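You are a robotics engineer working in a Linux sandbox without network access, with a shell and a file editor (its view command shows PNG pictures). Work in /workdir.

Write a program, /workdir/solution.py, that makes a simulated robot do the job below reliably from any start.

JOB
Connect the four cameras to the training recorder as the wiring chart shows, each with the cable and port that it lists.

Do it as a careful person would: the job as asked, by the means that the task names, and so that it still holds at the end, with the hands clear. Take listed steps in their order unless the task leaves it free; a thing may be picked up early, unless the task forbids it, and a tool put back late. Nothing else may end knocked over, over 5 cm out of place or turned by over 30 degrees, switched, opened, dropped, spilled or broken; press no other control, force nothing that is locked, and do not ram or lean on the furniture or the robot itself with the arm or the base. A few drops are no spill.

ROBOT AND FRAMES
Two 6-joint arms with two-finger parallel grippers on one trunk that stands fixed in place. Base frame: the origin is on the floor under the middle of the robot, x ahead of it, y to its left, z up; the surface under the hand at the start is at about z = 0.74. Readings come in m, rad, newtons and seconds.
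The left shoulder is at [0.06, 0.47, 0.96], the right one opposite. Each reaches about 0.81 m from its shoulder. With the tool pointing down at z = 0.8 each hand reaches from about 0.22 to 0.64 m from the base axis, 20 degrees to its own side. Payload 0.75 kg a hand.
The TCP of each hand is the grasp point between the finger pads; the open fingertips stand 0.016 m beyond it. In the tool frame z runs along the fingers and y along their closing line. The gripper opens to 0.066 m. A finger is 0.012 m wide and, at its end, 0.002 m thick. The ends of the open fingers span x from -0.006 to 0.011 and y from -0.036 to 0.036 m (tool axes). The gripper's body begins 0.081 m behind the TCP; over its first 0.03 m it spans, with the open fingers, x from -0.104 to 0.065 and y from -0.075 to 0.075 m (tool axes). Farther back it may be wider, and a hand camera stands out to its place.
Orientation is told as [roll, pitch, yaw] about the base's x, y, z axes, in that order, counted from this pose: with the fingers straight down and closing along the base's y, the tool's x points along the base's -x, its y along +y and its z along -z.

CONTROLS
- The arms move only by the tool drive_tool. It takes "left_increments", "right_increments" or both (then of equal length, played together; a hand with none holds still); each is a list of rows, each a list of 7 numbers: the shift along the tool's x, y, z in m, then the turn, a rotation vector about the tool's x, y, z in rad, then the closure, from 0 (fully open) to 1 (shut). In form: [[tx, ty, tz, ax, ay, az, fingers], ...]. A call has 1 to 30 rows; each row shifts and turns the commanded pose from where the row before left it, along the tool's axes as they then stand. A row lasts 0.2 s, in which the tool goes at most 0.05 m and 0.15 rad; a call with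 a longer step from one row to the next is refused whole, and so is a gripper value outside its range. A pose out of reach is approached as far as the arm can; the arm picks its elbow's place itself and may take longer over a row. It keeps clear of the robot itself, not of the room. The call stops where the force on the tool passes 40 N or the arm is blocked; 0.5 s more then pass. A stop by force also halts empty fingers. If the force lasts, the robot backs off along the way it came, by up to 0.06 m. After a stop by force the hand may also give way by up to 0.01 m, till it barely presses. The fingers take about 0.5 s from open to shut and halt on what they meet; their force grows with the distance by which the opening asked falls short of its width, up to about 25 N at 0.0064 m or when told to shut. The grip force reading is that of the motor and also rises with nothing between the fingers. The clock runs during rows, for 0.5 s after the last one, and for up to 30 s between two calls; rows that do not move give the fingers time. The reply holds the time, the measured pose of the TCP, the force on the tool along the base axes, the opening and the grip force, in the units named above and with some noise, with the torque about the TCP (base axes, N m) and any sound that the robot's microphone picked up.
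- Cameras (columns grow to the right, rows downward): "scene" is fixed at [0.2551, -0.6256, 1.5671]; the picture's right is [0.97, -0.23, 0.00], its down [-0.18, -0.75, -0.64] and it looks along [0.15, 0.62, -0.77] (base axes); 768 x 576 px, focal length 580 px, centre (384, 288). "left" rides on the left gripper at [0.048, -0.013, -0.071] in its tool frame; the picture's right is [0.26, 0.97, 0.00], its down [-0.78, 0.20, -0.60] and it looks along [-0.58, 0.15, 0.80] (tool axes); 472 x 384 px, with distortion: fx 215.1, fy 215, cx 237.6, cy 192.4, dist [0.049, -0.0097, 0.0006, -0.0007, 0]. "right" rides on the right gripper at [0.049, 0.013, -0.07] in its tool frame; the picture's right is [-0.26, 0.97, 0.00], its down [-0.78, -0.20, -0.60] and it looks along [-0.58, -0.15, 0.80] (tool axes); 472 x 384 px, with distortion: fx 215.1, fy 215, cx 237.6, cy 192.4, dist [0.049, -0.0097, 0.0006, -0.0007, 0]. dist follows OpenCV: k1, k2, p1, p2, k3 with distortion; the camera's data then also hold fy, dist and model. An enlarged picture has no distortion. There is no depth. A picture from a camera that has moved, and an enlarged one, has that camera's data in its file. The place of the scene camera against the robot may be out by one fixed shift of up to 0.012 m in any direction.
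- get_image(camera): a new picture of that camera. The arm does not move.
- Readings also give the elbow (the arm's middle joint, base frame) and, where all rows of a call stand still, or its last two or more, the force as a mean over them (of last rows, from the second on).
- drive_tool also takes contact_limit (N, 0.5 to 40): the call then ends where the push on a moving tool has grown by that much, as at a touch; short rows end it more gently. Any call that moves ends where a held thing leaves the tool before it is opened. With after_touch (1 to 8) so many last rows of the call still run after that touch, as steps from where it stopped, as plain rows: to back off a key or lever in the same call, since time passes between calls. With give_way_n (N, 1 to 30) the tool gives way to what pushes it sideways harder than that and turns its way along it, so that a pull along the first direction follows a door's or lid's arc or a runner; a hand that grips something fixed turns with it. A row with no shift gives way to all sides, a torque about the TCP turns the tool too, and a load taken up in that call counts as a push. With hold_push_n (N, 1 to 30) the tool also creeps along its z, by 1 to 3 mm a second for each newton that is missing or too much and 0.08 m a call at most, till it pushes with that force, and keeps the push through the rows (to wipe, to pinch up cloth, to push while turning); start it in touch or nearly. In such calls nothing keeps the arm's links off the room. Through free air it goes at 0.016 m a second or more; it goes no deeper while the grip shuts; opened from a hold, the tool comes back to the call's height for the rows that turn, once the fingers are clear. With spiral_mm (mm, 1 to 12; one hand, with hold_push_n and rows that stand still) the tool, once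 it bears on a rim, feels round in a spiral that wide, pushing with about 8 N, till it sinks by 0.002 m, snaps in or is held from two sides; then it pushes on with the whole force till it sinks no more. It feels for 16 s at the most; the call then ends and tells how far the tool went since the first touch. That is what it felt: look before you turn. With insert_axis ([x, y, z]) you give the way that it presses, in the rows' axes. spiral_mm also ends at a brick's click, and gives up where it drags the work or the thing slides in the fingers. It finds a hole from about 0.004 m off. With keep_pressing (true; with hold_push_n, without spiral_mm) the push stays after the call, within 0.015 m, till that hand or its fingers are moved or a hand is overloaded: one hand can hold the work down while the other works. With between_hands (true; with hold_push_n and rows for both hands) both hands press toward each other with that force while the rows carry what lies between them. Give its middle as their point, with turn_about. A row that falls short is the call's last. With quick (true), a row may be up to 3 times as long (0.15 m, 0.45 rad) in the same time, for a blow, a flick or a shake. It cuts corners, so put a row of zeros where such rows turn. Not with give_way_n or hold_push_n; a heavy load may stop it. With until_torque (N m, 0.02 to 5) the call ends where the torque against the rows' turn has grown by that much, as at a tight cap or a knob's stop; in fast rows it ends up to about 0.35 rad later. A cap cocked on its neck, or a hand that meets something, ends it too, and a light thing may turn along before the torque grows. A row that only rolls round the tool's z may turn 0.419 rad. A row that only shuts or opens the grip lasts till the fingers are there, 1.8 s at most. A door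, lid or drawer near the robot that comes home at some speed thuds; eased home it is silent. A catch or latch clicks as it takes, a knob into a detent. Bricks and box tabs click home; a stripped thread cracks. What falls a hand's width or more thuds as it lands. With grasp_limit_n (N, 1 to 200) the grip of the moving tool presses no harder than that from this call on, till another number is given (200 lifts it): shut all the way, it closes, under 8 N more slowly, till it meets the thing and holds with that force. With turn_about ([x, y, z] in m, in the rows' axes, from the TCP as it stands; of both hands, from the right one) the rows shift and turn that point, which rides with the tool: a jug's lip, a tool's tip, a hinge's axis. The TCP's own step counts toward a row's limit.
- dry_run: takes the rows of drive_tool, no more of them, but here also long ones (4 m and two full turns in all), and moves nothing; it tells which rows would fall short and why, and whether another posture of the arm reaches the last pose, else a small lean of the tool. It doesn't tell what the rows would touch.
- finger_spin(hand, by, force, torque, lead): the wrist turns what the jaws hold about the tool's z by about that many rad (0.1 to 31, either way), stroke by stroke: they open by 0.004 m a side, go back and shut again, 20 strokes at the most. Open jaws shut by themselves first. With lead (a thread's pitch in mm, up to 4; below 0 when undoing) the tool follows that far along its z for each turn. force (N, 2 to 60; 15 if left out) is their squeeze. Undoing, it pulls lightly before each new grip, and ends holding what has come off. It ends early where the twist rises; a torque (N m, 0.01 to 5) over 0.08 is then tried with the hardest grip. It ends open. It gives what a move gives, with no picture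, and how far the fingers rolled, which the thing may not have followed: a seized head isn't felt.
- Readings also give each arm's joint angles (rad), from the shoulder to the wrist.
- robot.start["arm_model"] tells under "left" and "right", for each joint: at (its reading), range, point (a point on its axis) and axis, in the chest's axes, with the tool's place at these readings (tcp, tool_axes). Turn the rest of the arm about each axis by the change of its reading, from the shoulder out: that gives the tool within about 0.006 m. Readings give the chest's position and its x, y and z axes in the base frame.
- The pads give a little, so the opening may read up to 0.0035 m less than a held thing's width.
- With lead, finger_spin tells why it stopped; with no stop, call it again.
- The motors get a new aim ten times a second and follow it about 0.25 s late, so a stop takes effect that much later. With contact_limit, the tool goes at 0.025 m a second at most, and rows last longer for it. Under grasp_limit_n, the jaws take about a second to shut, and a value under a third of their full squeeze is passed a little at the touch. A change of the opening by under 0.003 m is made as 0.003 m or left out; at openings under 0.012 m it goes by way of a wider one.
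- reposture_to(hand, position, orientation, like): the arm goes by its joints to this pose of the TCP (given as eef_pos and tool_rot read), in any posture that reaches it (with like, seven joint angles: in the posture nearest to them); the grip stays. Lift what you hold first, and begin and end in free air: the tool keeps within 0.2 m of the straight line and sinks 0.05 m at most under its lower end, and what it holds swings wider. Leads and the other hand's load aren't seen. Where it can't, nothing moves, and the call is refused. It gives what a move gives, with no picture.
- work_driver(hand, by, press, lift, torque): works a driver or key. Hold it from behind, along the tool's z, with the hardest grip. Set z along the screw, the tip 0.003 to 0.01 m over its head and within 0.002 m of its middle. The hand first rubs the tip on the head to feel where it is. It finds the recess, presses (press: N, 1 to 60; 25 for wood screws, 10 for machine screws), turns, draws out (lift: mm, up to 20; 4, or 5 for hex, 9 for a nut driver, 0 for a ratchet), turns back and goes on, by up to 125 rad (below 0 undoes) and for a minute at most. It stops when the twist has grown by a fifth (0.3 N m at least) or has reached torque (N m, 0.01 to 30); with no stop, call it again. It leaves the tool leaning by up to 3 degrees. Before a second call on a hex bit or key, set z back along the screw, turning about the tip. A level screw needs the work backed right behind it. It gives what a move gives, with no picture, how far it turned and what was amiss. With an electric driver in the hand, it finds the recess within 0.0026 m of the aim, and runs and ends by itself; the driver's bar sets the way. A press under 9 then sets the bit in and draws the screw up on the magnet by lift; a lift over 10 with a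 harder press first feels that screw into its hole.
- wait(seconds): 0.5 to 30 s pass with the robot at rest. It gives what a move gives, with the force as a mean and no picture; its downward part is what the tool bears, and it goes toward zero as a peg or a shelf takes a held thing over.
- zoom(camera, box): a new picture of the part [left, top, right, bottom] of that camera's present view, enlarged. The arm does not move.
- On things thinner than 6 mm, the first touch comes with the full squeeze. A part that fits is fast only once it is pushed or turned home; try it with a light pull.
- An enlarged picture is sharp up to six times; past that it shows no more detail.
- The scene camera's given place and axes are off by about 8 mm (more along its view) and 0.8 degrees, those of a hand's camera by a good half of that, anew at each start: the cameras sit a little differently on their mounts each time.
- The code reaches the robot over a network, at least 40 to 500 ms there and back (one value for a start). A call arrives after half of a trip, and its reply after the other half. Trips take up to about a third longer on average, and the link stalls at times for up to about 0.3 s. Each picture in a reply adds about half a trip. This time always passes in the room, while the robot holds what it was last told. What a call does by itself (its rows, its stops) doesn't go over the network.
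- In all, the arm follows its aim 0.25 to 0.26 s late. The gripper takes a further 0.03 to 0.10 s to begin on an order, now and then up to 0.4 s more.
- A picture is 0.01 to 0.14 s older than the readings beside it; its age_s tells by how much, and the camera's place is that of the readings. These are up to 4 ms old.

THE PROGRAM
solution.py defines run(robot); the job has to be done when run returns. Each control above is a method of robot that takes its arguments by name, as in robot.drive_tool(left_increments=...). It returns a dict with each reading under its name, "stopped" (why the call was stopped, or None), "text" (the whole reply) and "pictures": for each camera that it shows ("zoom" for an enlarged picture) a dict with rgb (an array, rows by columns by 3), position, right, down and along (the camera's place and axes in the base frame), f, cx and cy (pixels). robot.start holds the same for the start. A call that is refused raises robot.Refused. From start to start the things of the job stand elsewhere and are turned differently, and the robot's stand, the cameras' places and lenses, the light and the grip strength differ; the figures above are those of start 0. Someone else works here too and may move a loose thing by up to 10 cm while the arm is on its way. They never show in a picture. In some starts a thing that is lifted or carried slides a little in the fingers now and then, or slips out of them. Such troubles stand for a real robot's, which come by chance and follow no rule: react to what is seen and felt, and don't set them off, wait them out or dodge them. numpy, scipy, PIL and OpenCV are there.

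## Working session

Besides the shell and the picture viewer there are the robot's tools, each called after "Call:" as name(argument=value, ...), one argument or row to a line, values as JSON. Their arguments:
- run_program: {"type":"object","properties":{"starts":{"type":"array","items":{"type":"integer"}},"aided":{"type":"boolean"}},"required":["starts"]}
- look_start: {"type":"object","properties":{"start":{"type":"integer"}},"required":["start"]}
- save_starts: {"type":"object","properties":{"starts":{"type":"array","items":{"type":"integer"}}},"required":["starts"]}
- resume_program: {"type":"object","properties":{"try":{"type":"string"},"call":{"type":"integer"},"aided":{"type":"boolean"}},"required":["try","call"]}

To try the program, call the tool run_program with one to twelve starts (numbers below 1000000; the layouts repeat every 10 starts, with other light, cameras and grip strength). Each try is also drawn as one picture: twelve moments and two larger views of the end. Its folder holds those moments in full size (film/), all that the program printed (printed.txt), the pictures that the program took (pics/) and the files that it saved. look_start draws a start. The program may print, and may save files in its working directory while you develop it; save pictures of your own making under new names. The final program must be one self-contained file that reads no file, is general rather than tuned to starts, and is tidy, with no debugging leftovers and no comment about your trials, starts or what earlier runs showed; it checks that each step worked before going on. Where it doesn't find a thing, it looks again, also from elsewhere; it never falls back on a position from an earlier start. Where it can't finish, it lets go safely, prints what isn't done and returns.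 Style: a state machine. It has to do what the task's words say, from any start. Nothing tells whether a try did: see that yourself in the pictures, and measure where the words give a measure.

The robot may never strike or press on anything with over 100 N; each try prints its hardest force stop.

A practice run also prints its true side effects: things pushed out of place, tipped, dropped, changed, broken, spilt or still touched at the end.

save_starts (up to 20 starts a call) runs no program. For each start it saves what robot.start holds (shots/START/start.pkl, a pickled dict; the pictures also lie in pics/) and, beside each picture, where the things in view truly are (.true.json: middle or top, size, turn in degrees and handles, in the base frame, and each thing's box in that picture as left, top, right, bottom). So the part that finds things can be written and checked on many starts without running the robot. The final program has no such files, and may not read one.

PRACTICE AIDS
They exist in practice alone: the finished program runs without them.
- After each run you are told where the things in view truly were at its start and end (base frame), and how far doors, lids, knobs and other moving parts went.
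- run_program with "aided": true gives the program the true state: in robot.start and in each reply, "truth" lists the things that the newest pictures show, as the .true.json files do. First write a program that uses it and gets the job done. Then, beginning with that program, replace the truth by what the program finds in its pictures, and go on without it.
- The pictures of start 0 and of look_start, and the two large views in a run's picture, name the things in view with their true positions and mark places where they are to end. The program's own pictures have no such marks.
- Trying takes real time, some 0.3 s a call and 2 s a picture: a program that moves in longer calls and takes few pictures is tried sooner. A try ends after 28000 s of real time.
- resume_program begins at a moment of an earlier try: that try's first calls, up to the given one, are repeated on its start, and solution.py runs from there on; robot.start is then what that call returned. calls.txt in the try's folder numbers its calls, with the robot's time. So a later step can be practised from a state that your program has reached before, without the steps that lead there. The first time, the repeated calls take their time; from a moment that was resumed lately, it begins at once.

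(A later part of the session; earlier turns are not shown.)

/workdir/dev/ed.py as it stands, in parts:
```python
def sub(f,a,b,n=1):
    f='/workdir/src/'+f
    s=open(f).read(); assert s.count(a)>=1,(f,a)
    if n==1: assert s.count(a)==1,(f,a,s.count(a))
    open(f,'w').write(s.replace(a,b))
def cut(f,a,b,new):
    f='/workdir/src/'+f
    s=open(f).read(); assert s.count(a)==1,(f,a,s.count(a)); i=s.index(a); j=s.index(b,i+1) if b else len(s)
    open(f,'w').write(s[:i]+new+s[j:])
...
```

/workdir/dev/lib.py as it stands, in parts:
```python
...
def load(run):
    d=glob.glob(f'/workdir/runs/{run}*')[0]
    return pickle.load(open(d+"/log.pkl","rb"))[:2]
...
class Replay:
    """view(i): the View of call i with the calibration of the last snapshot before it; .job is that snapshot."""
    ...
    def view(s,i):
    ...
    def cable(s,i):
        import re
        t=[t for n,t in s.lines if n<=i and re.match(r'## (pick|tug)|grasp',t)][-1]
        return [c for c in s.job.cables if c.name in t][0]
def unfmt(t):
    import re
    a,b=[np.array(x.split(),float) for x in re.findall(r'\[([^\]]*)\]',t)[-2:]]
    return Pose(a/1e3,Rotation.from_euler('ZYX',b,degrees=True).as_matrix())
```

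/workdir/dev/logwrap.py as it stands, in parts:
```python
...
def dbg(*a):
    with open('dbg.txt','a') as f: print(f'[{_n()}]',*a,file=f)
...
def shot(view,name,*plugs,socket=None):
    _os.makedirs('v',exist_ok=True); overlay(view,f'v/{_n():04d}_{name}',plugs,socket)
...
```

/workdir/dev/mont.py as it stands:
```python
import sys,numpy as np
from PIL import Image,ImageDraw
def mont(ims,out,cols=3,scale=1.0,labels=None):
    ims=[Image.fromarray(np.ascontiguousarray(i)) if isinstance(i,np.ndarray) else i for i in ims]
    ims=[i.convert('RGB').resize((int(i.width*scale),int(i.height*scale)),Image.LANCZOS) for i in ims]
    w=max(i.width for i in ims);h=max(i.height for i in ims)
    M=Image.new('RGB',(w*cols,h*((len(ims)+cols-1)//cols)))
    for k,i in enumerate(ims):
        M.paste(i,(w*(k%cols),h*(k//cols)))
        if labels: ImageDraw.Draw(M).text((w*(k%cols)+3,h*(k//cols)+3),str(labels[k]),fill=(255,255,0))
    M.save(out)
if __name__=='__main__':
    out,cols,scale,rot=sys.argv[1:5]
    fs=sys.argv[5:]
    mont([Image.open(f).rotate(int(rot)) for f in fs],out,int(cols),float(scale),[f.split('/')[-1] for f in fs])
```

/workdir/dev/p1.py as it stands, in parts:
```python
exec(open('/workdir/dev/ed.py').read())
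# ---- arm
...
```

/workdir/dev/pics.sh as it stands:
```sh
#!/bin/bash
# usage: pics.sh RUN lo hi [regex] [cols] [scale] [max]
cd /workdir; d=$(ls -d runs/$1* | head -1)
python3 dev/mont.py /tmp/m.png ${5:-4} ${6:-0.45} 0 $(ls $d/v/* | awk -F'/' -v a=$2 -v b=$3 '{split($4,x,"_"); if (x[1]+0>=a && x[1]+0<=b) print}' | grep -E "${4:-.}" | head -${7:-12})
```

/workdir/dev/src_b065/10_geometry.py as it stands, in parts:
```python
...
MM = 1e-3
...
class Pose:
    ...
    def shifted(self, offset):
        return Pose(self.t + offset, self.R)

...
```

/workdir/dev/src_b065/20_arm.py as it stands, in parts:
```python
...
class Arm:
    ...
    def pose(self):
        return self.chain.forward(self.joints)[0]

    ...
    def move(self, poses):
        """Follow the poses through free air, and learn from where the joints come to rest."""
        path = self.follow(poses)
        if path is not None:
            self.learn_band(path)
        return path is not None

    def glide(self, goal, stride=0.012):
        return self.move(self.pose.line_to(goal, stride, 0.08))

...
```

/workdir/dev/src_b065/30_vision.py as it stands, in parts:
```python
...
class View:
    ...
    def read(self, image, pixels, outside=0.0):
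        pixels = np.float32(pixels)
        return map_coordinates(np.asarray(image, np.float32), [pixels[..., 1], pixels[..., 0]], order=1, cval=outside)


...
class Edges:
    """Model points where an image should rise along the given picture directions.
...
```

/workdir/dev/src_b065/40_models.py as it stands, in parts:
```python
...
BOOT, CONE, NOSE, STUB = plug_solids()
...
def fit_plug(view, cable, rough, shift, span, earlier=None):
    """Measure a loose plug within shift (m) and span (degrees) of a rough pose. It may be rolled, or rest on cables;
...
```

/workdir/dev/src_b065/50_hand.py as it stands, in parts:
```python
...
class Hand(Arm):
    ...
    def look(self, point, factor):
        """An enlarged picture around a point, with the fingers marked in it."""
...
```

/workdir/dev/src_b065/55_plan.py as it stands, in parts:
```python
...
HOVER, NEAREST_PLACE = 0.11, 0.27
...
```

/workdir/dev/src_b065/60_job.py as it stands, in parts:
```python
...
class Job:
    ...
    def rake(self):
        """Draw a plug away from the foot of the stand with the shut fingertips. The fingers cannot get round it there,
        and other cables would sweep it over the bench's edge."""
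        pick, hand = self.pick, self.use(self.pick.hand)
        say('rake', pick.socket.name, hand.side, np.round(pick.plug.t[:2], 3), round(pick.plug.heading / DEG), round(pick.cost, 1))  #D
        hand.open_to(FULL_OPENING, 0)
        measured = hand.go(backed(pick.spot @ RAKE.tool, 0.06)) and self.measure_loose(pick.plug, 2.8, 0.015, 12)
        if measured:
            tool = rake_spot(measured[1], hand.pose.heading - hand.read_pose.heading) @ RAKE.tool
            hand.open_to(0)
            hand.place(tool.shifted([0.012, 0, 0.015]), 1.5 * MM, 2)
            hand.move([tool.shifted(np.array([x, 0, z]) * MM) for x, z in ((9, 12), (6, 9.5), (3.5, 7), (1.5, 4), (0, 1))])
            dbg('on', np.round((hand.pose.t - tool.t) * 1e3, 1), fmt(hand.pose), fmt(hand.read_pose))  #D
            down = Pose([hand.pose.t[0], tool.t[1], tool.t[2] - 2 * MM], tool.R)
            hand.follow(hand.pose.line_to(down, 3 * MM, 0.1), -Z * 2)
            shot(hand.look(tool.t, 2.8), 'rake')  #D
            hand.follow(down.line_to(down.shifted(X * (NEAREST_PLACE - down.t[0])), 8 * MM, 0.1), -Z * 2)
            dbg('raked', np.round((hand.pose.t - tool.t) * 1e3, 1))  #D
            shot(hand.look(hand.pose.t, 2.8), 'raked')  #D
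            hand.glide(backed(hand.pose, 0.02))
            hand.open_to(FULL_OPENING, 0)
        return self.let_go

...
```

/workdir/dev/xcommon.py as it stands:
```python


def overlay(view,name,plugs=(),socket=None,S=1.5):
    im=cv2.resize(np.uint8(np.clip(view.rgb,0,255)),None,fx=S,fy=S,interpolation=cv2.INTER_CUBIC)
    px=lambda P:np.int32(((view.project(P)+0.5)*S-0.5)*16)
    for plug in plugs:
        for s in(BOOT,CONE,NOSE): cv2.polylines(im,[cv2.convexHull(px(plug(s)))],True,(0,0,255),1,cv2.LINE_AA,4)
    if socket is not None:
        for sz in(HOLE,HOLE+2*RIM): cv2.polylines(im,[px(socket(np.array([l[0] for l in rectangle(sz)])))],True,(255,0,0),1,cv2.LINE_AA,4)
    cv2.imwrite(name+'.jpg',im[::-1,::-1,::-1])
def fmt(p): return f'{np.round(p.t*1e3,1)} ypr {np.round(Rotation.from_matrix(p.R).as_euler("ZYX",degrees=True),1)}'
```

View /tmp/m.png

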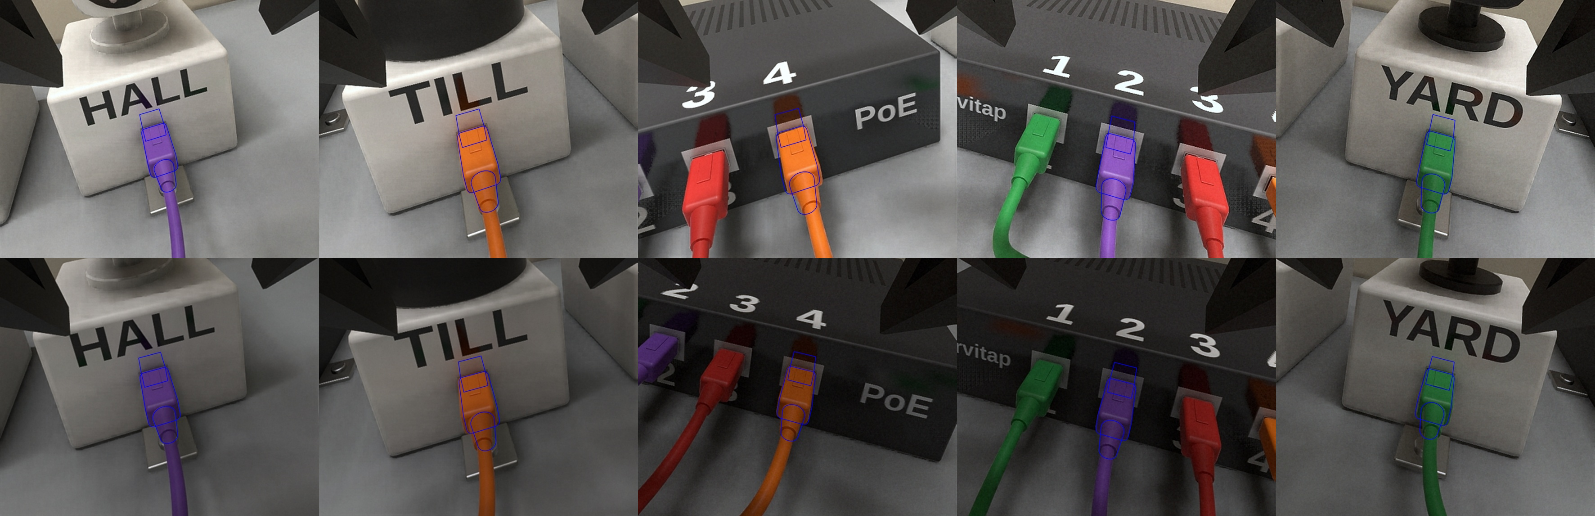

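```bash
cd /workdir; python3 dev/brief.py 065_start264 150 720 | cut -c1-140; python3 dev/brief.py 065_start241 440 900 | cut -c1-140; grep -hE "^\[[0-9]+\] (## rake|on |raked)" runs/065*/dbg.txt | cut -c1-100 | sed 's/the red cable.s recorder port/R/'
```

```text
== 065_start264
155 Oc L (21,0,0) r [.388 .15 ] -108 g l >(39.-10.-75.)
178 Gc R (25,0,0) r [.303 -.03 ] 96 g l >(31.8.9.)
201 Gc L (21,0,0) d21 [.307 .079] 88 g
214 Gc L (21,0,0) d21 [.31 .073] 88 g
227 Gc L (21,0,0) d21 [.31 .073] 88 g
240 tug Gc L 1 (8,0,0) [.309 .073] 88. w.0035 >(37.16.75.)
260 Gc L (25,0,0) d25 [.367 .158] 76 g
273 Gc L (25,0,0) d25 [.367 .158] 76 g
286 Gc L (25,0,0) d25 [.367 .158] 76 g
303 tug Gc L 1 (8,0,0) [.369 .159] 76. w.0035 >(39.24.75.)
324 Gc L (25,0,0) d25 [.387 .222] 72 g
335 Gc L (25,0,0) d25 [.387 .222] 72 g
346 Gc L (25,0,0) d25 [.387 .222] 72 g
359 Gc L (25,0,0) d25 [.387 .222] 72 g
370 tug Gc L 1 (8,0,0) [.387 .222] 72. w.0031 >(29.18.9.)
390 Gc L (25,0,0) d25 [.29 .184] 88 g
403 Gc L (25,0,0) d25 [.29 .184] 88 g
416 Gc L (32,-15,-9) d32 [.455 .116] 60 g l >(37.32.9.)
443 Gc L (25,0,0) d25 [.29 .184] 88 g
456 Gc L (32,-30,0) d32 [.455 .124] 60 g l e HOME
499 Pc R (25,0,0) d25 [.332 -.052] 84 g l e not home [2.6 3.5 -1.6] e HOME
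555 Oc L (25,0,0) r [.349 .128] -116 g l >(31.-8.-9.)
579 Oc R (21,0,0) d21 [.311 -.085] -92 g l e HOME
619 Op L (32,0,0) d32 [.459 -.002] -16 g
625 tug Op L 1 (8,0,0) [.46 -.005] -28. w.005 >(41.6..)
646 Op L (32,0,0) d32 [.455 .046] 4
649 Op L (8,0,-44) d32 [.459 .052] 4 g l RG >(416.151.84.4) l e HOME
696 Rp L (21,0,0) d21 [.313 .261] -56 g l e
== 065_start241
 l >(27.36.105.)
457 Gp L (-20,-15,0) r [.404 .248] -168
471 Gp L (25,0,-9) r [.252 .371] 144 g l >(27.36.105.)
504 rake Gp L [.214 .316] -84
526 tug Gp L 9 (8,0,0) [.219 .315] 164. w.0036 >(33.32.105.)
566 Gp L (40,0,17) d40 [.427 .258] 0
569 tug Gp L 9 (8,0,0) [.406 .256] 68. w.0038 >(27.26.105.)
590 Gp L (25,0,0) d25 [.365 .235] 48 g l >(35.36.9.)
619 Gp L (32,0,0) r [.422 .352] 12
622 tug Gp L 5 (8,0,0) [.435 .358] 48.
636 Gp L (25,0,0) r [.42 .354] 16 g l >(39.8.-105.)
662 Gp L (32,0,-9) r [.452 .176] 36 g l >(31.8.-12.)
688 tug Gp L 1 (8,0,0) [.435 .156] 4. w.0029 >(37..-45.)
708 Gp L (25,0,0) d25 [.423 .163] 8 g l >(27.2.-12.)
731 tug Gp L 3 (8,0,0) [.423 .227] -52. w.0025 >(33.20.-75.)
751 Gp L (21,0,0) d21 [.364 .221] -32
754 Gp L (8,0,44) d8 [.368 .222] -28
757 tug Gp L 3 (8,0,0) [.365 .222] -64. w.0025 >(27.16.-9.)
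777 Gp L (21,0,0) d21 [.321 .174] -44
780 tug Gp L 1 (8,0,0) [.325 .174] -4. w.0042 >(41.16.-3.)
800 Gp L (25,0,0) d25 [.4 .169] -28
803 Gp L (21,0,44) d21 [.403 .17 ] -21 g l e !stop HOME
845 Rp L (32,-30,-17) d32 [.22 .201] -76 g l e HOME
889 Pp R (32,54,9) d32 [.219 -.15 ] 76 g l
[504] ## rake the green cable's recorder port left [0.214 0.316] -84 11.5
[509] on [ 0.9 -0.7  2.5] [213.2 352.2 761.8] ypr [ -8.2  38.1 179.7] [217.  349.6 757.4] ypr [  -0.
[512] raked [48.6 -0.1 -2.3]
[908] ## rake the purple cable's recorder port right [ 0.205 -0.141] 100 12.2
[913] on [1.5 0.8 4.1] [ 211.9 -179.2  761.4] ypr [  -2.4   37.9 -179.7] [ 214.5 -181.9  755. ] ypr 
[916] raked [48.6  5.5  3.3]
[173] ## rake R left [0.193 0.144] -80 6.8
[178] on [2.7 0.1 5.8] [191.1 185.1 764.1] ypr [   4.1   38.1 -180. ] [184.3 189.6 759.8] ypr [  -0.
[181] raked [ 9.5 -0.  -0.4]
[189] ## rake R left [0.192 0.144] -80 12.3
[194] on [4.8 0.4 8.5] [191.6 185.  767.1] ypr [   4.4   38.  -179.9] [184.8 189.5 762.7] ypr [  -0.
[197] raked [3.9 0.8 3.7]
[610] ## rake R left [0.213 0.152] -72 162.1
[616] on [ 2.2 -0.6  3.8] [203.  188.4 762.8] ypr [  4.3  37.9 179.7] [197.4 191.7 758.2] ypr [ -0.9
[619] raked [57.9 -5.2  3.1]
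[532] ## rake the purple cable's recorder port right [ 0.207 -0.148] 76 8.2
[537] on [ 1.7 -0.5  3.2] [ 201.5 -190.3  761. ] ypr [  -2.    37.8 -179.6] [ 201.8 -194.6  755. ] y
[540] raked [60.5  6.6  2.2]
[443] ## rake R left [0.213 0.066] -88 6.2
[449] on [ 1.7 -0.5  3.8] [213.5 102.9 763.2] ypr [ -4.   38.  179.8] [210.6 102.2 769.8] ypr [   0.
[452] raked [48.7 -5.9  3.2]
[170] ## rake R left [0.194 0.143] -80 6.8
[175] on [3.5 1.2 5.6] [192.3 186.3 764. ] ypr [   4.1   38.1 -179.8] [184.2 192.8 760.5] ypr [  -0.
[178] raked [12.4  1.5 -1.5]
[186] ## rake R left [0.193 0.143] -80 12.3
[191] on [5.  0.1 7.5] [192.9 186.  766. ] ypr [  3.9  38.  179.8] [184.8 192.5 762.4] ypr [  -0.6  
[194] raked [28.4 -1.2 -1.7]
[173] ## rake R left [0.197 0.145] -80 6.8
[178] on [2.4 0.9 6.3] [194.2 188.7 764.2] ypr [   4.    38.  -179.9] [184.2 194.2 761. ] ypr [  -0.
[181] raked [60.3 -2.7  2.2]
[171] ## rake R left [0.192 0.146] -80 6.8
[176] on [4.7 0.4 8.3] [191.2 186.9 766.8] ypr [   4.2   38.1 -180. ] [184.9 191.2 762.6] ypr [  -0.
[179] raked [36.2  2.2 -0.8]
[187] ## rake R left [0.194 0.146] -76 12.3
[192] on [ 4.5 -0.3  7.8] [190.6 186.2 766.6] ypr [   4.1   38.2 -180. ] [184.3 190.5 762.4] ypr [  
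[195] raked [86.2 -2.9  2.9]
```

```bash
cd /workdir; awk -F'[][]' '$2>=173 && $2<=199' runs/065_start249/dbg.txt | grep -E "text|stopped|on |raked" | cut -c1-230; awk -F'[][]' '$2>=170 && $2<=196' runs/065_start259/dbg.txt | grep -E "text|stopped" | cut -c1-200; echo; awk -F'[][]' '$2>=201 && $2<=228' runs/065_start264/dbg.txt | grep -v survey | cut -c1-150; dev/pics.sh 065_start264 201 275 'lying|high' 4 0.5 8
```

```text
[178]    [text] left hand out of reach, approached as far as the arm can: row 5 (row 5: the arm would meet the robot's body; short by 0.003 m and 0.0 rad)
[178] on [2.7 0.1 5.8] [191.1 185.1 764.1] ypr [   4.1   38.1 -180. ] [184.3 189.6 759.8] ypr [  -0.7   36.1 -179.4]
[181]    [stopped] stopped in row 6 (left hand): the force on the tool passed its limit at 40 N (the readings are from after the stop); the commanded pose is now the mea
[181] raked [ 9.5 -0.  -0.4]
[194]    [text] left hand out of reach, approached as far as the arm can: row 4 (row 4: the arm would meet the robot's body; short by 0.003 m and 0.0 rad)
[194] on [4.8 0.4 8.5] [191.6 185.  767.1] ypr [   4.4   38.  -179.9] [184.8 189.5 762.7] ypr [  -0.4   36.  -179.3]
[197]    [stopped] stopped in row 3 (left hand): the force on the tool passed its limit at 40 N (the readings are from after the stop); the commanded pose is now the mea
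[197] raked [3.9 0.8 3.7]
[175]    [text] left hand out of reach, approached as far as the arm can: row 5 (row 5: the arm would meet the robot's body; short by 0.004 m and 0.0 rad)
[176]    [text] left hand out of reach, approached as far as the arm can: row 1 (row 1: the arm would meet the robot's body; short by 0.008 m and 0.0 rad)
[178]    [stopped] stopped in row 6 (left hand): the force on the tool passed its limit at 40 N (the readings are from after the stop); the commanded pose is now the mea
[191]    [text] left hand out of reach, approached as far as the arm can: row 5 (row 5: the arm would meet the robot's body; short by 0.003 m and 0.0 rad)
[194]    [stopped] stopped in row 8 (left hand): the force on the tool passed its limit at 40 N (the readings are from after the stop); the commanded pose is now the mea

[201] ## pick the green cable's camera left (21, 0, 0) direct21 [0.307 0.079] 88 3.6
[203] hover [0]
[204] high 142 0.99 [308.1  77.2 741.8] ypr [89.5 -0.5  0.6]
[204] -- choose t 344 cpu 33
[204] -- grasp t 344 cpu 33
[204] grasp the green cable's camera (21, 0, 0) [308.1  77.2 741.7] ypr [89.5  0.   0. ]
[206] lying 89 0.69 [308.2  77.3 743.2] ypr [89.4 -0.4 -0.2]
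[206] opening 0.025849999999999998 0 0.0
[208] lying 48 0.31 [308.4  77.  743.8] ypr [89.5  0.3 -0. ]
[208] -- let_go t 349 cpu 35
[208] ## let go
[214] -- approach t 360 cpu 38
[214] ## pick the green cable's camera left (21, 0, 0) direct21 [0.31  0.073] 88 9.2
[216] hover [0]
[217] high 129 0.95 [308.   77.8 740.9] ypr [89.5 -0.6  0.5]
[217] -- choose t 366 cpu 38
[217] -- grasp t 366 cpu 38
[217] grasp the green cable's camera (21, 0, 0) [308.   77.8 740.7] ypr [89.5  0.   0. ]
[219] lying 73 0.55 [308.3  77.4 743.3] ypr [89.4  0.1 -0.3]
[219] opening 0.025849999999999998 0 0.0
[221] lying 36 0.22 [308.4  77.3 743.8] ypr [89.2  0.4  0.1]
[221] -- let_go t 371 cpu 40
[221] ## let go
[227] -- approach t 382 cpu 43
[227] ## pick the green cable's camera left (21, 0, 0) direct21 [0.31  0.073] 88 14.7
```

View /tmp/m.png

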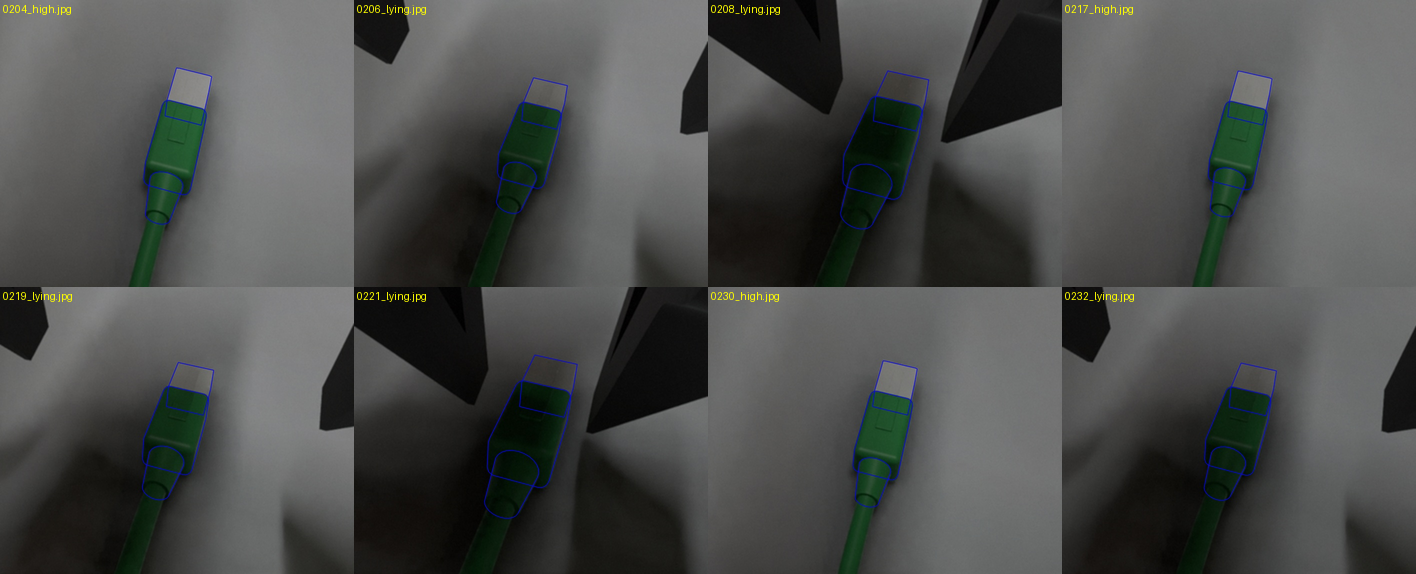

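```bash
cd /workdir; python3 - <<'EOF'
import cv2,glob,numpy as np
ims=[]
for s in (249,259,279):
    fs=[f for f in sorted(glob.glob(f'/workdir/runs/065_start{s}/v/*rake*'))][:4]
    ims+= [cv2.putText(cv2.resize(cv2.imread(f),None,fx=.5,fy=.5),f'{s} '+f[-14:],(3,14),0,.5,(0,255,255)) for f in fs]
cv2.imwrite('/tmp/m.png',np.vstack([np.hstack(ims[k:k+4]) for k in range(0,len(ims),4)]))
EOF
python3 - <<'EOF'
exec(open('/workdir/dev/lib.py').read())
s,log=load('065_start249')
for i in (178,179,181,194,195,197):
    e=log[i-1]; print(i,e[0],{k:v for k,v in e[3].items() if k in('left_eef_pos','left_ft_force','left_moment','left_tool_rot')}, len(e[2].get('left_increments',[])))
print(np.array(log[180][2]['left_increments'])[:,:6]*1000)
EOF
```

```text
178 drive_tool {'left_eef_pos': [0.1843, 0.1896, 0.7598], 'left_tool_rot': [-0.011, -0.63, 3.129], 'left_ft_force': [3.7, -2.0, 4.5], 'left_moment': [0.17, 0.27, -0.14]} 6
179 drive_tool {'left_eef_pos': [0.184, 0.1896, 0.7575], 'left_tool_rot': [-0.003, -0.632, 3.135], 'left_ft_force': [5.1, 6.5, 33.2], 'left_moment': [0.36, 0.42, -0.11]} 4
181 drive_tool {'left_eef_pos': [0.1909, 0.1895, 0.7534], 'left_tool_rot': [-0.031, -0.688, 3.136], 'left_ft_force': [8.5, -6.5, 1.8], 'left_moment': [0.18, 0.37, -0.16]} 11
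194 drive_tool {'left_eef_pos': [0.1848, 0.1895, 0.7627], 'left_tool_rot': [-0.012, -0.628, 3.134], 'left_ft_force': [3.8, -1.8, 4.2], 'left_moment': [0.19, 0.28, -0.11]} 6
195 drive_tool {'left_eef_pos': [0.1825, 0.1908, 0.7573], 'left_tool_rot': [-0.019, -0.648, 3.126], 'left_ft_force': [-6.7, 17.2, 33.4], 'left_moment': [-0.03, -0.25, 0.2]} 6
197 drive_tool {'left_eef_pos': [0.1839, 0.1902, 0.7578], 'left_tool_rot': [-0.026, -0.672, 3.124], 'left_ft_force': [9.0, -6.6, 3.2], 'left_moment': [0.13, 0.33, -0.15]} 11
[[ 6.4 -1.3 -5.   3.7 -3.  -1. ]
 [ 6.4  0.1 -4.6  0.2 -0.1 -4.6]
 [ 6.4  0.2 -4.6  0.1 -0.  -0.6]
 [ 6.4  0.2 -4.6  0.2 -0.1 -0.7]
 [ 6.4  0.2 -4.6  0.1 -0.1 -0.6]
 [ 6.3  0.2 -4.6  0.2 -0.  -0.7]
 [ 6.4  0.2 -4.6  0.1 -0.  -0.7]
 [ 6.4  0.2 -4.6  0.2 -0.1 -0.8]
 [ 6.4  0.2 -4.6  0.1 -0.  -0.7]
 [ 6.4  0.2 -4.6  0.1 -0.  -0.8]
 [ 0.   0.  -0.   0.  -0.  -0. ]]
```

View /tmp/m.png

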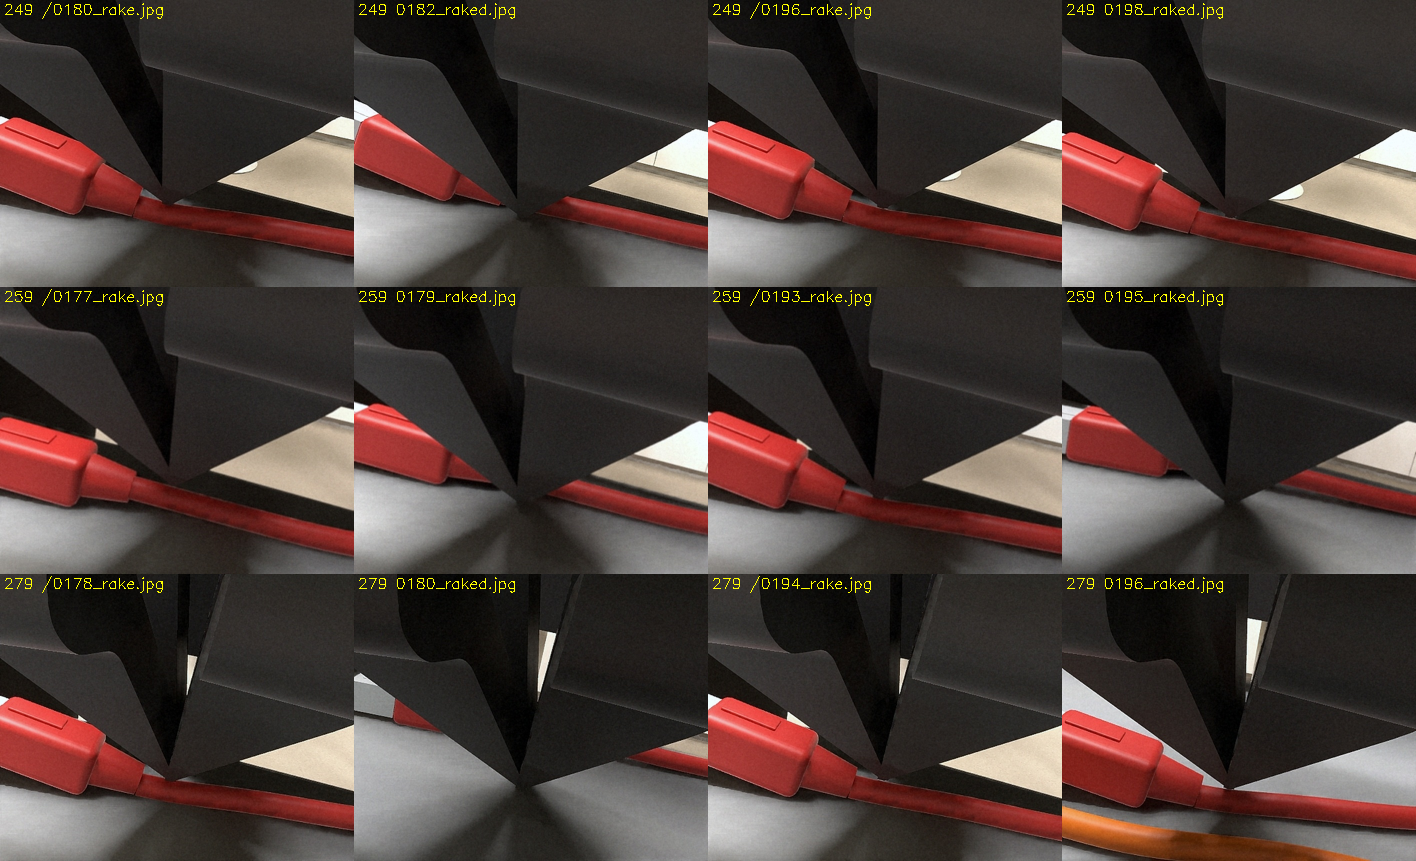

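```bash
cd /workdir; cat > /tmp/e.py <<'EOF'
exec(open('/workdir/dev/ed.py').read())
cut(J,"            hand.move([tool.shifted(np.array([x, 0, z]) * MM) for x, z in ((9, 12)","            dbg('raked'","""            hand.move([tool.shifted(np.array([x, 0, z]) * MM) for x, z in ((9, 12), (6, 9.5), (3.5, 7), (1.5, 4.5), (0, 2.5))])
            dbg('on', np.round((hand.pose.t - tool.t) * 1e3, 1), fmt(hand.pose), fmt(hand.read_pose))  #D
            tool = tool.shifted(X * (hand.pose.t - tool.t))
            hand.glide(tool.shifted(Z * 3 * MM), 2 * MM)
            dbg('low', np.round((hand.pose.t - tool.t) * 1e3, 1), hand.readings[hand.side + '_ft_force'])  #D
            shot(hand.look(tool.t, 2.8), 'rake')  #D
            hand.move([tool.shifted([ahead, 0, 1.5 * MM]) for ahead in np.arange(4 * MM, NEAREST_PLACE - tool.t[0], 6 * MM)])
""")
EOF
python3 /tmp/e.py; sed -n 1,146p src/30_vision.py; sed -n 76,185p src/40_models.py
```

```text
# ---------------------------------------------------------------- pictures

def chroma(rgb):
    """Colour as a complex number whose angle is the hue."""
    red, green, blue = np.moveaxis(rgb, -1, 0)
    return (red - (green + blue) / 2) + 0.866j * (green - blue)


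class View:
    """An enlarged (so undistorted) picture with its camera's pose."""

    def __init__(self, picture, white=np.ones(3)):
        axes = orthonormal(np.c_[picture['right'], picture['down'], picture['along']])
        self.camera = Pose(picture['position'], axes)
        self.f = picture['f']
        self.centre = np.array([picture['cx'], picture['cy']]) - 0.5
        self.rgb = picture['rgb'].astype(np.float32) / np.float32(white)
        self.grey = self.rgb.mean(2)
        self.size = np.array(self.grey.shape[::-1])
        self.chroma = chroma(self.rgb)
        self.saturation = np.abs(self.chroma) / (self.rgb.max(2) + 20)
        self.coloured = self.saturation > 0.2
        self.fingers = np.zeros(self.grey.shape, bool)
        self.near_finger = self.fingers

    def project(self, points):
        local = self.camera.inverse(points)
        return local[..., :2] / np.maximum(local[..., 2:], 1e-3) * self.f + self.centre

    def ray(self, pixels):
        flat = (np.asarray(pixels, float) - self.centre) / self.f
        return np.concatenate([flat, np.ones(flat.shape[:-1] + (1,))], -1) @ self.camera.R.T

    def hit(self, pixels, point, normal):
        """Where the pixels' rays meet a plane."""
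        rays = self.ray(pixels)
        return self.camera.t + rays * ((point - self.camera.t) @ normal / (rays @ normal))[..., None]

    def scale(self, point):
        """Pixels to a metre at that point."""
        return self.f / max(self.camera.inverse(point)[2], 0.01)

    def inside(self, pixels, margin=3):
        return ((pixels >= margin) & (pixels <= self.size - 1 - margin)).all(-1)

    def mask(self, *solids):
        """The outline of convex solids, each given by its corners."""
        image = np.zeros(self.grey.shape, np.uint8)
        for corners in solids:
            pixels = np.clip(self.project(corners), -4000, 4000)
            cv2.fillConvexPoly(image, cv2.convexHull(np.int32(np.round(pixels))), 1)
        return image > 0

    def read(self, image, pixels, outside=0.0):
        pixels = np.float32(pixels)
        return map_coordinates(np.asarray(image, np.float32), [pixels[..., 1], pixels[..., 0]], order=1, cval=outside)


def grow(mask, pixels):
    size = 2 * max(1, int(round(pixels))) + 1
    return cv2.dilate(np.uint8(mask), cv2.getStructuringElement(cv2.MORPH_ELLIPSE, (size, size))) > 0


class Edges:
    """Model points where an image should rise along the given picture directions.
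    A double edge rises twice, at twin pixels before and after the point."""

    def __init__(self, points, normals, image, least, twin=0.0, either_way=False):
        self.points, self.normals, self.image, self.least = points, normals, image, least
        self.twin, self.either_way = np.broadcast_to(twin, len(points)), either_way

    def search(self, view, pose, reach):
        """The pixels where the edges really are, and which of them were found."""
        pixels, normals = view.project(pose(self.points)), self.normals
        steps = np.arange(-reach - 3, reach + 3.01, 0.5)
        along = normals[:, None, ::-1] * [-1, 1]

        def slope(shift):
            line = pixels[:, None] + normals[:, None] * (steps + shift[:, None])[..., None]
            line = np.clip(line, 1, view.size - 2)
            profile = np.mean([view.read(self.image, line + k * along) for k in (-1, 0, 1)], 0)
            rise = 2 * gaussian_filter1d(profile, 1.8, axis=1, order=1)
            return np.abs(rise) if self.either_way else np.maximum(rise, 0)

        rise = slope(self.twin)
        if self.twin.any():
            rise = (np.sqrt(rise) + np.sqrt(slope(-self.twin))) ** 2 / 4
        peak = (rise >= np.roll(rise, 1, 1)) & (rise >= np.roll(rise, -1, 1)) & (np.abs(steps) <= reach)
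        score = np.where(peak, np.sqrt(rise) * np.exp(-0.4 * (steps / reach) ** 2), 0)
        rows, best = np.arange(len(pixels)), np.clip(score.argmax(1), 1, len(steps) - 2)
        before, top, after = (rise[rows, best + k] for k in (-1, 0, 1))
        offset = steps[best] + 0.25 * np.clip((after - before) / np.maximum(2 * top - before - after, 1e-6), -1, 1)
        return pixels + normals * offset[:, None], peak[rows, best] & (top > self.least)


def straight_edges(view, pose, lines, hidden, spacing=4.0):
    """Points and picture normals along lines given as (start, end, outward direction)."""
    points, tangents, outward = [], [], []
    for start, end, out in lines:
        length = np.linalg.norm(np.diff(view.project(pose([start, end])), axis=0))
        for share in np.linspace(0.12, 0.88, int(np.clip(length / spacing, 3, 30))):
            points.append(start + (end - start) * share)
            tangents.append(unit(end - start))
            outward.append(out)
    points = np.array(points)
    pixels = view.project(pose(points))
    normals = unit(view.project(pose(points + np.array(tangents) * MM)) - pixels)[:, ::-1] * [-1, 1]
    across = ((view.project(pose(points + np.array(outward) * MM)) - pixels) * normals).sum(1)
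    seen = view.inside(pixels) & (view.read(hidden, pixels, 1) < 0.5)
    return points[seen], (normals * np.sign(across)[:, None])[seen], np.abs(across)[seen] / MM


class Fit:
    """A model's pose as fitted to a picture: how many edge points agree, and what share."""

    def __init__(self, pose, count=0, share=0.0):
        self.pose, self.count, self.share = pose, count, share


def fit_edges(view, model, pose, spread, reaches, prior=None):
    """Move the pose until the edges that model(view, pose) gives lie on the picture's.
    spread holds how far (m, rad; own axes) the truth is likely to be from the prior."""
    prior, stiffness, fit = prior or pose, np.diag(1 / np.square(spread)), Fit(pose)
    for reach in reaches:
        groups = [edges for edges in model(view, pose) if len(edges.points)]
        if not groups:
            return Fit(pose)
        targets, found = map(np.concatenate, zip(*(g.search(view, pose, reach) for g in groups)))
        points = np.concatenate([g.points for g in groups])[found]
        normals, targets = np.concatenate([g.normals for g in groups])[found], targets[found]
        if len(points) < 6:
            return Fit(pose)
        for width in (reach / 1.5, reach / 2.5, reach / 3, reach / 3):
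            seen = view.camera.inverse @ pose
            local = seen(points)
            miss = ((targets - local[:, :2] / local[:, 2:] * view.f - view.centre) * normals).sum(1)
            pull = np.c_[normals, -(normals * local[:, :2]).sum(1) / local[:, 2]] * view.f / local[:, 2:] @ seen.R
            J = np.c_[pull, np.cross(points, pull)]
            weights = 1 / (1 + (miss / width) ** 2) ** 2 / max(1.0, width) ** 2
            pose = pose.nudged(np.linalg.solve(J.T * weights @ J + stiffness,
                                               J.T * weights @ miss + stiffness @ pose.step_to(prior)))
        count = int((np.abs(miss) < 1.2).sum())
        fit = Fit(pose, count, count / len(found))
    return fit


    """How far a plug is rolled from lying flat."""
    return half_wrap(np.arctan2(plug.R[2, 1], plug.R[2, 2]))


def silhouette(view, pose, solid, spacing=3.5):
    """Points around a convex solid's outline, with their outward picture normals."""
    pixels = view.project(pose(solid))
    first = cv2.convexHull(np.float32(pixels), clockwise=False, returnPoints=False)[:, 0]
    second = np.roll(first, -1)
    sides = pixels[second] - pixels[first]
    lengths = np.linalg.norm(sides, axis=1) + 1e-9
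    starts = np.r_[0, np.cumsum(lengths)]
    marks = np.arange(0, starts[-1], max(spacing, starts[-1] / 200))
    k = np.searchsorted(starts, marks, 'right') - 1
    share = ((marks - starts[k]) / lengths[k])[:, None]
    return solid[first[k]] * (1 - share) + solid[second[k]] * share, unit(sides[k])[:, ::-1] * [1, -1]


def plug_model(cable, hidden, with_nose=True):
    def model(view, pose):
        tint = -np.real(view.chroma * np.exp(-1j * cable.hue))
        boot, cone, nose, stub = (view.mask(pose(solid)) for solid in (BOOT, CONE, NOSE, STUB))
        from_behind = pose.inverse(view.camera.t)[0] < 0
        parts = [(BOOT, cone if from_behind else cone | nose, tint, 4), (CONE, boot | stub, tint, 4)]
        if with_nose:
            parts.append((NOSE, boot | view.fingers, view.grey, 2.5))
        groups = []
        for solid, others, image, least in parts:
            points, normals = silhouette(view, pose, solid)
            pixels = view.project(pose(points))
            seen = view.inside(pixels) & (view.read(grow(others | hidden, 2), pixels, 1) < 0.5)
            groups.append(Edges(points[seen], normals[seen], image, least, either_way=solid is NOSE))
        return groups
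    return model


def plug_evidence(view, cable):
    """1 where the cable's colour shows, -1 where it does not, less where something may hide it."""
    evidence = np.where(cable.pixels(view), 1.0, np.where(view.coloured, -0.3, -1.0))
    return np.float32(np.where(view.fingers, 0, evidence))


def match_plug(view, evidence, pose, shift):
    """Slide the plug's outline over the evidence by up to shift (m): the best score
    (1 is perfect) and the pose there."""
    scale = view.scale(pose.t)
    shrink = min(1.0, 1500 / scale)
    solids = [view.project(pose(solid)) * shrink for solid in (BOOT, CONE, STUB, NOSE)]
    rim, slide = max(2, int(3 * MM * scale * shrink)), int(shift * scale * shrink) + 1
    corner = np.floor(np.vstack(solids).min(0)) - rim
    size = np.int32(np.vstack(solids).max(0) - corner) + rim + 2
    if size.max() > 400:
        return -1.0, pose
    masks = []
    for pixels in solids:
        masks.append(np.zeros(size[::-1], np.uint8))
        cv2.fillConvexPoly(masks[-1], cv2.convexHull(np.int32((pixels - corner) * 16)), 1, shift=4)
    boot, cone, stub, nose = (mask > 0 for mask in masks)
    body = boot | cone | stub
    if pose.inverse(view.camera.t)[0] > 0:
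        body &= ~nose
    around = (grow(boot | cone, rim) | nose) & ~body & ~grow(stub, 1)
    template = np.float32(body / max(body.sum(), 1) - around / max(around.sum(), 1)) / 2
    warp = np.c_[np.eye(2) * shrink, slide - corner]
    window = cv2.warpAffine(evidence, warp, tuple(map(int, size + 2 * slide)))
    _, score, _, best = cv2.minMaxLoc(cv2.matchTemplate(window, template, cv2.TM_CCORR))
    return score, pose.shifted(view.camera.R[:, :2] @ (np.array(best) - slide) / (shrink * scale))


def best_heading(view, evidence, middle, headings, shift):
    """The score and pose of the lying plug that best matches around a boot's middle."""
    score, pose = max((match_plug(view, evidence, level(middle, heading) @ Pose(X * BOOT_LENGTH / 2), shift)
                       for heading in headings), key=lambda match: match[0])
    return score, Pose(view.hit(view.project(pose.t), middle, Z), pose.R)


def trace_cable(view, evidence, plug, length):
    """Poses on the cable behind a lying plug, a centimetre apart and facing the way to the plug.
    The trace passes under other cables, and keeps off the way it has come."""
    poses, sure = [plug @ Pose(CONE_END)], 1
    while len(poses) <= min(length, sure + 4):
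        points = poses[-1](FEELERS)
        found = view.read(evidence, view.project(points), -1)
        if len(poses) > 6:
            found = np.where(cKDTree([pose.t for pose in poses[:-4]]).query(points)[0] < 5 * MM, np.minimum(found, 0), found)
        scores = found.mean(1) - 0.2 * np.abs(BENDS)
        if scores.max() < -0.6:
            break
        poses.append(poses[-1] @ level([0, 0, 0], BENDS[scores.argmax()]) @ Pose(-X * 0.01))
        sure = len(poses) if scores.max() > 0.1 else sure
    return poses[:sure]


def find_cable(view, cable, spot, reach):
    """The pose of a stretch of cable within reach to either side of a spot, or None."""
    evidence, stretch = plug_evidence(view, cable), (FEELER + X * 0.013) * [1, 1.5, 1]
    ways = [(spot @ level(Y * aside, bend), 10 * abs(aside) + 0.2 * abs(bend))
            for aside in np.arange(-reach, reach, 0.7 * MM) for bend in np.arange(-24, 25, 6) * DEG]
    score, way = max(((view.read(evidence, view.project(way(stretch)), -1).mean() - doubt, way)
                      for way, doubt in ways), key=lambda match: match[0])
    return way if score > 0.3 else None


def find_plugs(view, cable):
    """The lying plugs of a cable, as (score, pose)."""
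    evidence = plug_evidence(view, cable)
    coloured = cv2.morphologyEx(np.uint8(evidence > 0), cv2.MORPH_CLOSE, np.ones((3, 3)))
    thickness = cv2.distanceTransform(coloured, cv2.DIST_L2, 5)
    peaks = np.argwhere((thickness > 2.5) & (thickness >= cv2.dilate(thickness, np.ones((7, 7)))))
    tried, plugs = [], []
```

```bash
cd /workdir; cat > /tmp/e.py <<'EOF'
exec(open('/workdir/dev/ed.py').read())
sub(M,"""        groups = []
        for solid, others, image, least in parts:""","""        groups, light = [], np.clip(np.dot(view.grey.ravel(), boot.ravel()) / (60 * boot.sum() + 1), 0.3, 1)
        for solid, others, image, least in parts:""".replace("np.dot(view.grey.ravel(), boot.ravel())","view.grey[boot].sum()"))
sub(M,"groups.append(Edges(points[seen], normals[seen], image, least, either_way=solid is NOSE))","groups.append(Edges(points[seen], normals[seen], image, least * light, either_way=solid is NOSE))")
EOF
python3 /tmp/e.py; sed -n '/^def fit_plug/,/^$/p' src/40_models.py; cat > /tmp/t.py <<'EOF'
exec(open('/workdir/dev/lib.py').read())
import re
for run in sorted(glob.glob('/workdir/runs/065*')+glob.glob('/workdir/runs/059*')):
    R=Replay(run.split('/')[-1]); out=[]
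    low=[(n,t) for n,t in R.lines if t.startswith('lying') and float(t.split()[2])<0.55]
    for n,t in low[:7]:
        v=R.view(n); c=R.cable(n); p=unfmt(t)
        f=fit_plug(v,c,p,5*MM,4,p)
        out.append(f"{t.split()[2]}>{f.share:.2f}({np.linalg.norm(f.pose.t-p.t)*1e3:.1f})")
    print(run[-3:],len(low),sum(t.startswith('lying') for n,t in R.lines),*out)
EOF
python3 /tmp/t.py
```

```text
def fit_plug(view, cable, rough, shift, span, earlier=None):
    """Measure a loose plug within shift (m) and span (degrees) of a rough pose. It may be rolled, or rest on cables;
    an earlier measurement of it is one more guess."""
    def fitted(pose):
        return fit_edges(view, model, pose, [0.01] * 3 + [0.2, 0.08, 0.2], (10, 7, 5, 3, 2, 2))

180 0 22
181 4 57 0.51>0.99(9.8) 0.0>0.00(0.0) 0.21>0.30(2.2) 0.32>0.28(40.8)
182 0 20
183 0 24
184 1 45 0.0>0.00(0.0)
185 0 22
186 0 26
187 0 26
188 0 20
189 5 31 0.0>0.00(0.0) 0.0>0.00(0.0) 0.0>0.00(0.0) 0.0>0.00(0.0) 0.0>0.00(0.0)
193 1 29 0.33>0.32(5.6)
199 3 53 0.47>0.47(2.6) 0.38>0.40(1.4) 0.0>0.00(0.0)
234 0 30
241 0 48
243 0 34
244 5 36 0.29>0.92(0.2) 0.4>0.98(0.4) 0.5>0.70(0.9) 0.54>1.00(0.5) 0.51>0.90(0.1)
249 1 36 0.0>0.00(0.0)
251 1 32 0.0>0.00(0.0)
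253 0 31
254 3 32 0.36>0.86(0.5) 0.47>0.92(0.5) 0.41>0.87(0.2)
259 0 34
264 25 64 0.31>0.92(0.6) 0.22>0.93(0.8) 0.46>0.92(0.7) 0.23>0.90(1.0) 0.43>0.87(2.4) 0.27>0.91(2.0) 0.47>0.96(1.8)
269 0 29
279 0 28
```

```bash
cd /workdir; python3 dev/brief.py 065_start241 240 480 | cut -c1-140; python3 dev/story.py 065_start241 240 640 3 520
```

```text
== 065_start241
249 Oc R (25,0,0) d25 [.405 -.079] -52 g l e HOME
288 Gc R (25,0,0) r [.275 .035] 100 g l >(31.12.9.)
311 Gc L (25,0,0) d25 [.316 -.022] -80
314 Gc L (8,0,-9) d25 [.301 .026] 119
317 Gc L (21,-42,-9) d21 [.3 .027] 119 g l RG >(284.686.8148.6) g !stop l RG >(282.19.143.1) g l e HOME
389 Op R (25,0,-9) d25 [.445 -.184] -12 g l e HOME
428 Gp L (8,-15,-17) d8 [.372 .298] 156
432 Gp L (25,0,0) r [.299 .417] 124 g l >(27.36.105.)
457 Gp L (-20,-15,0) r [.404 .248] -168
471 Gp L (25,0,-9) r [.252 .371] 144 g
```

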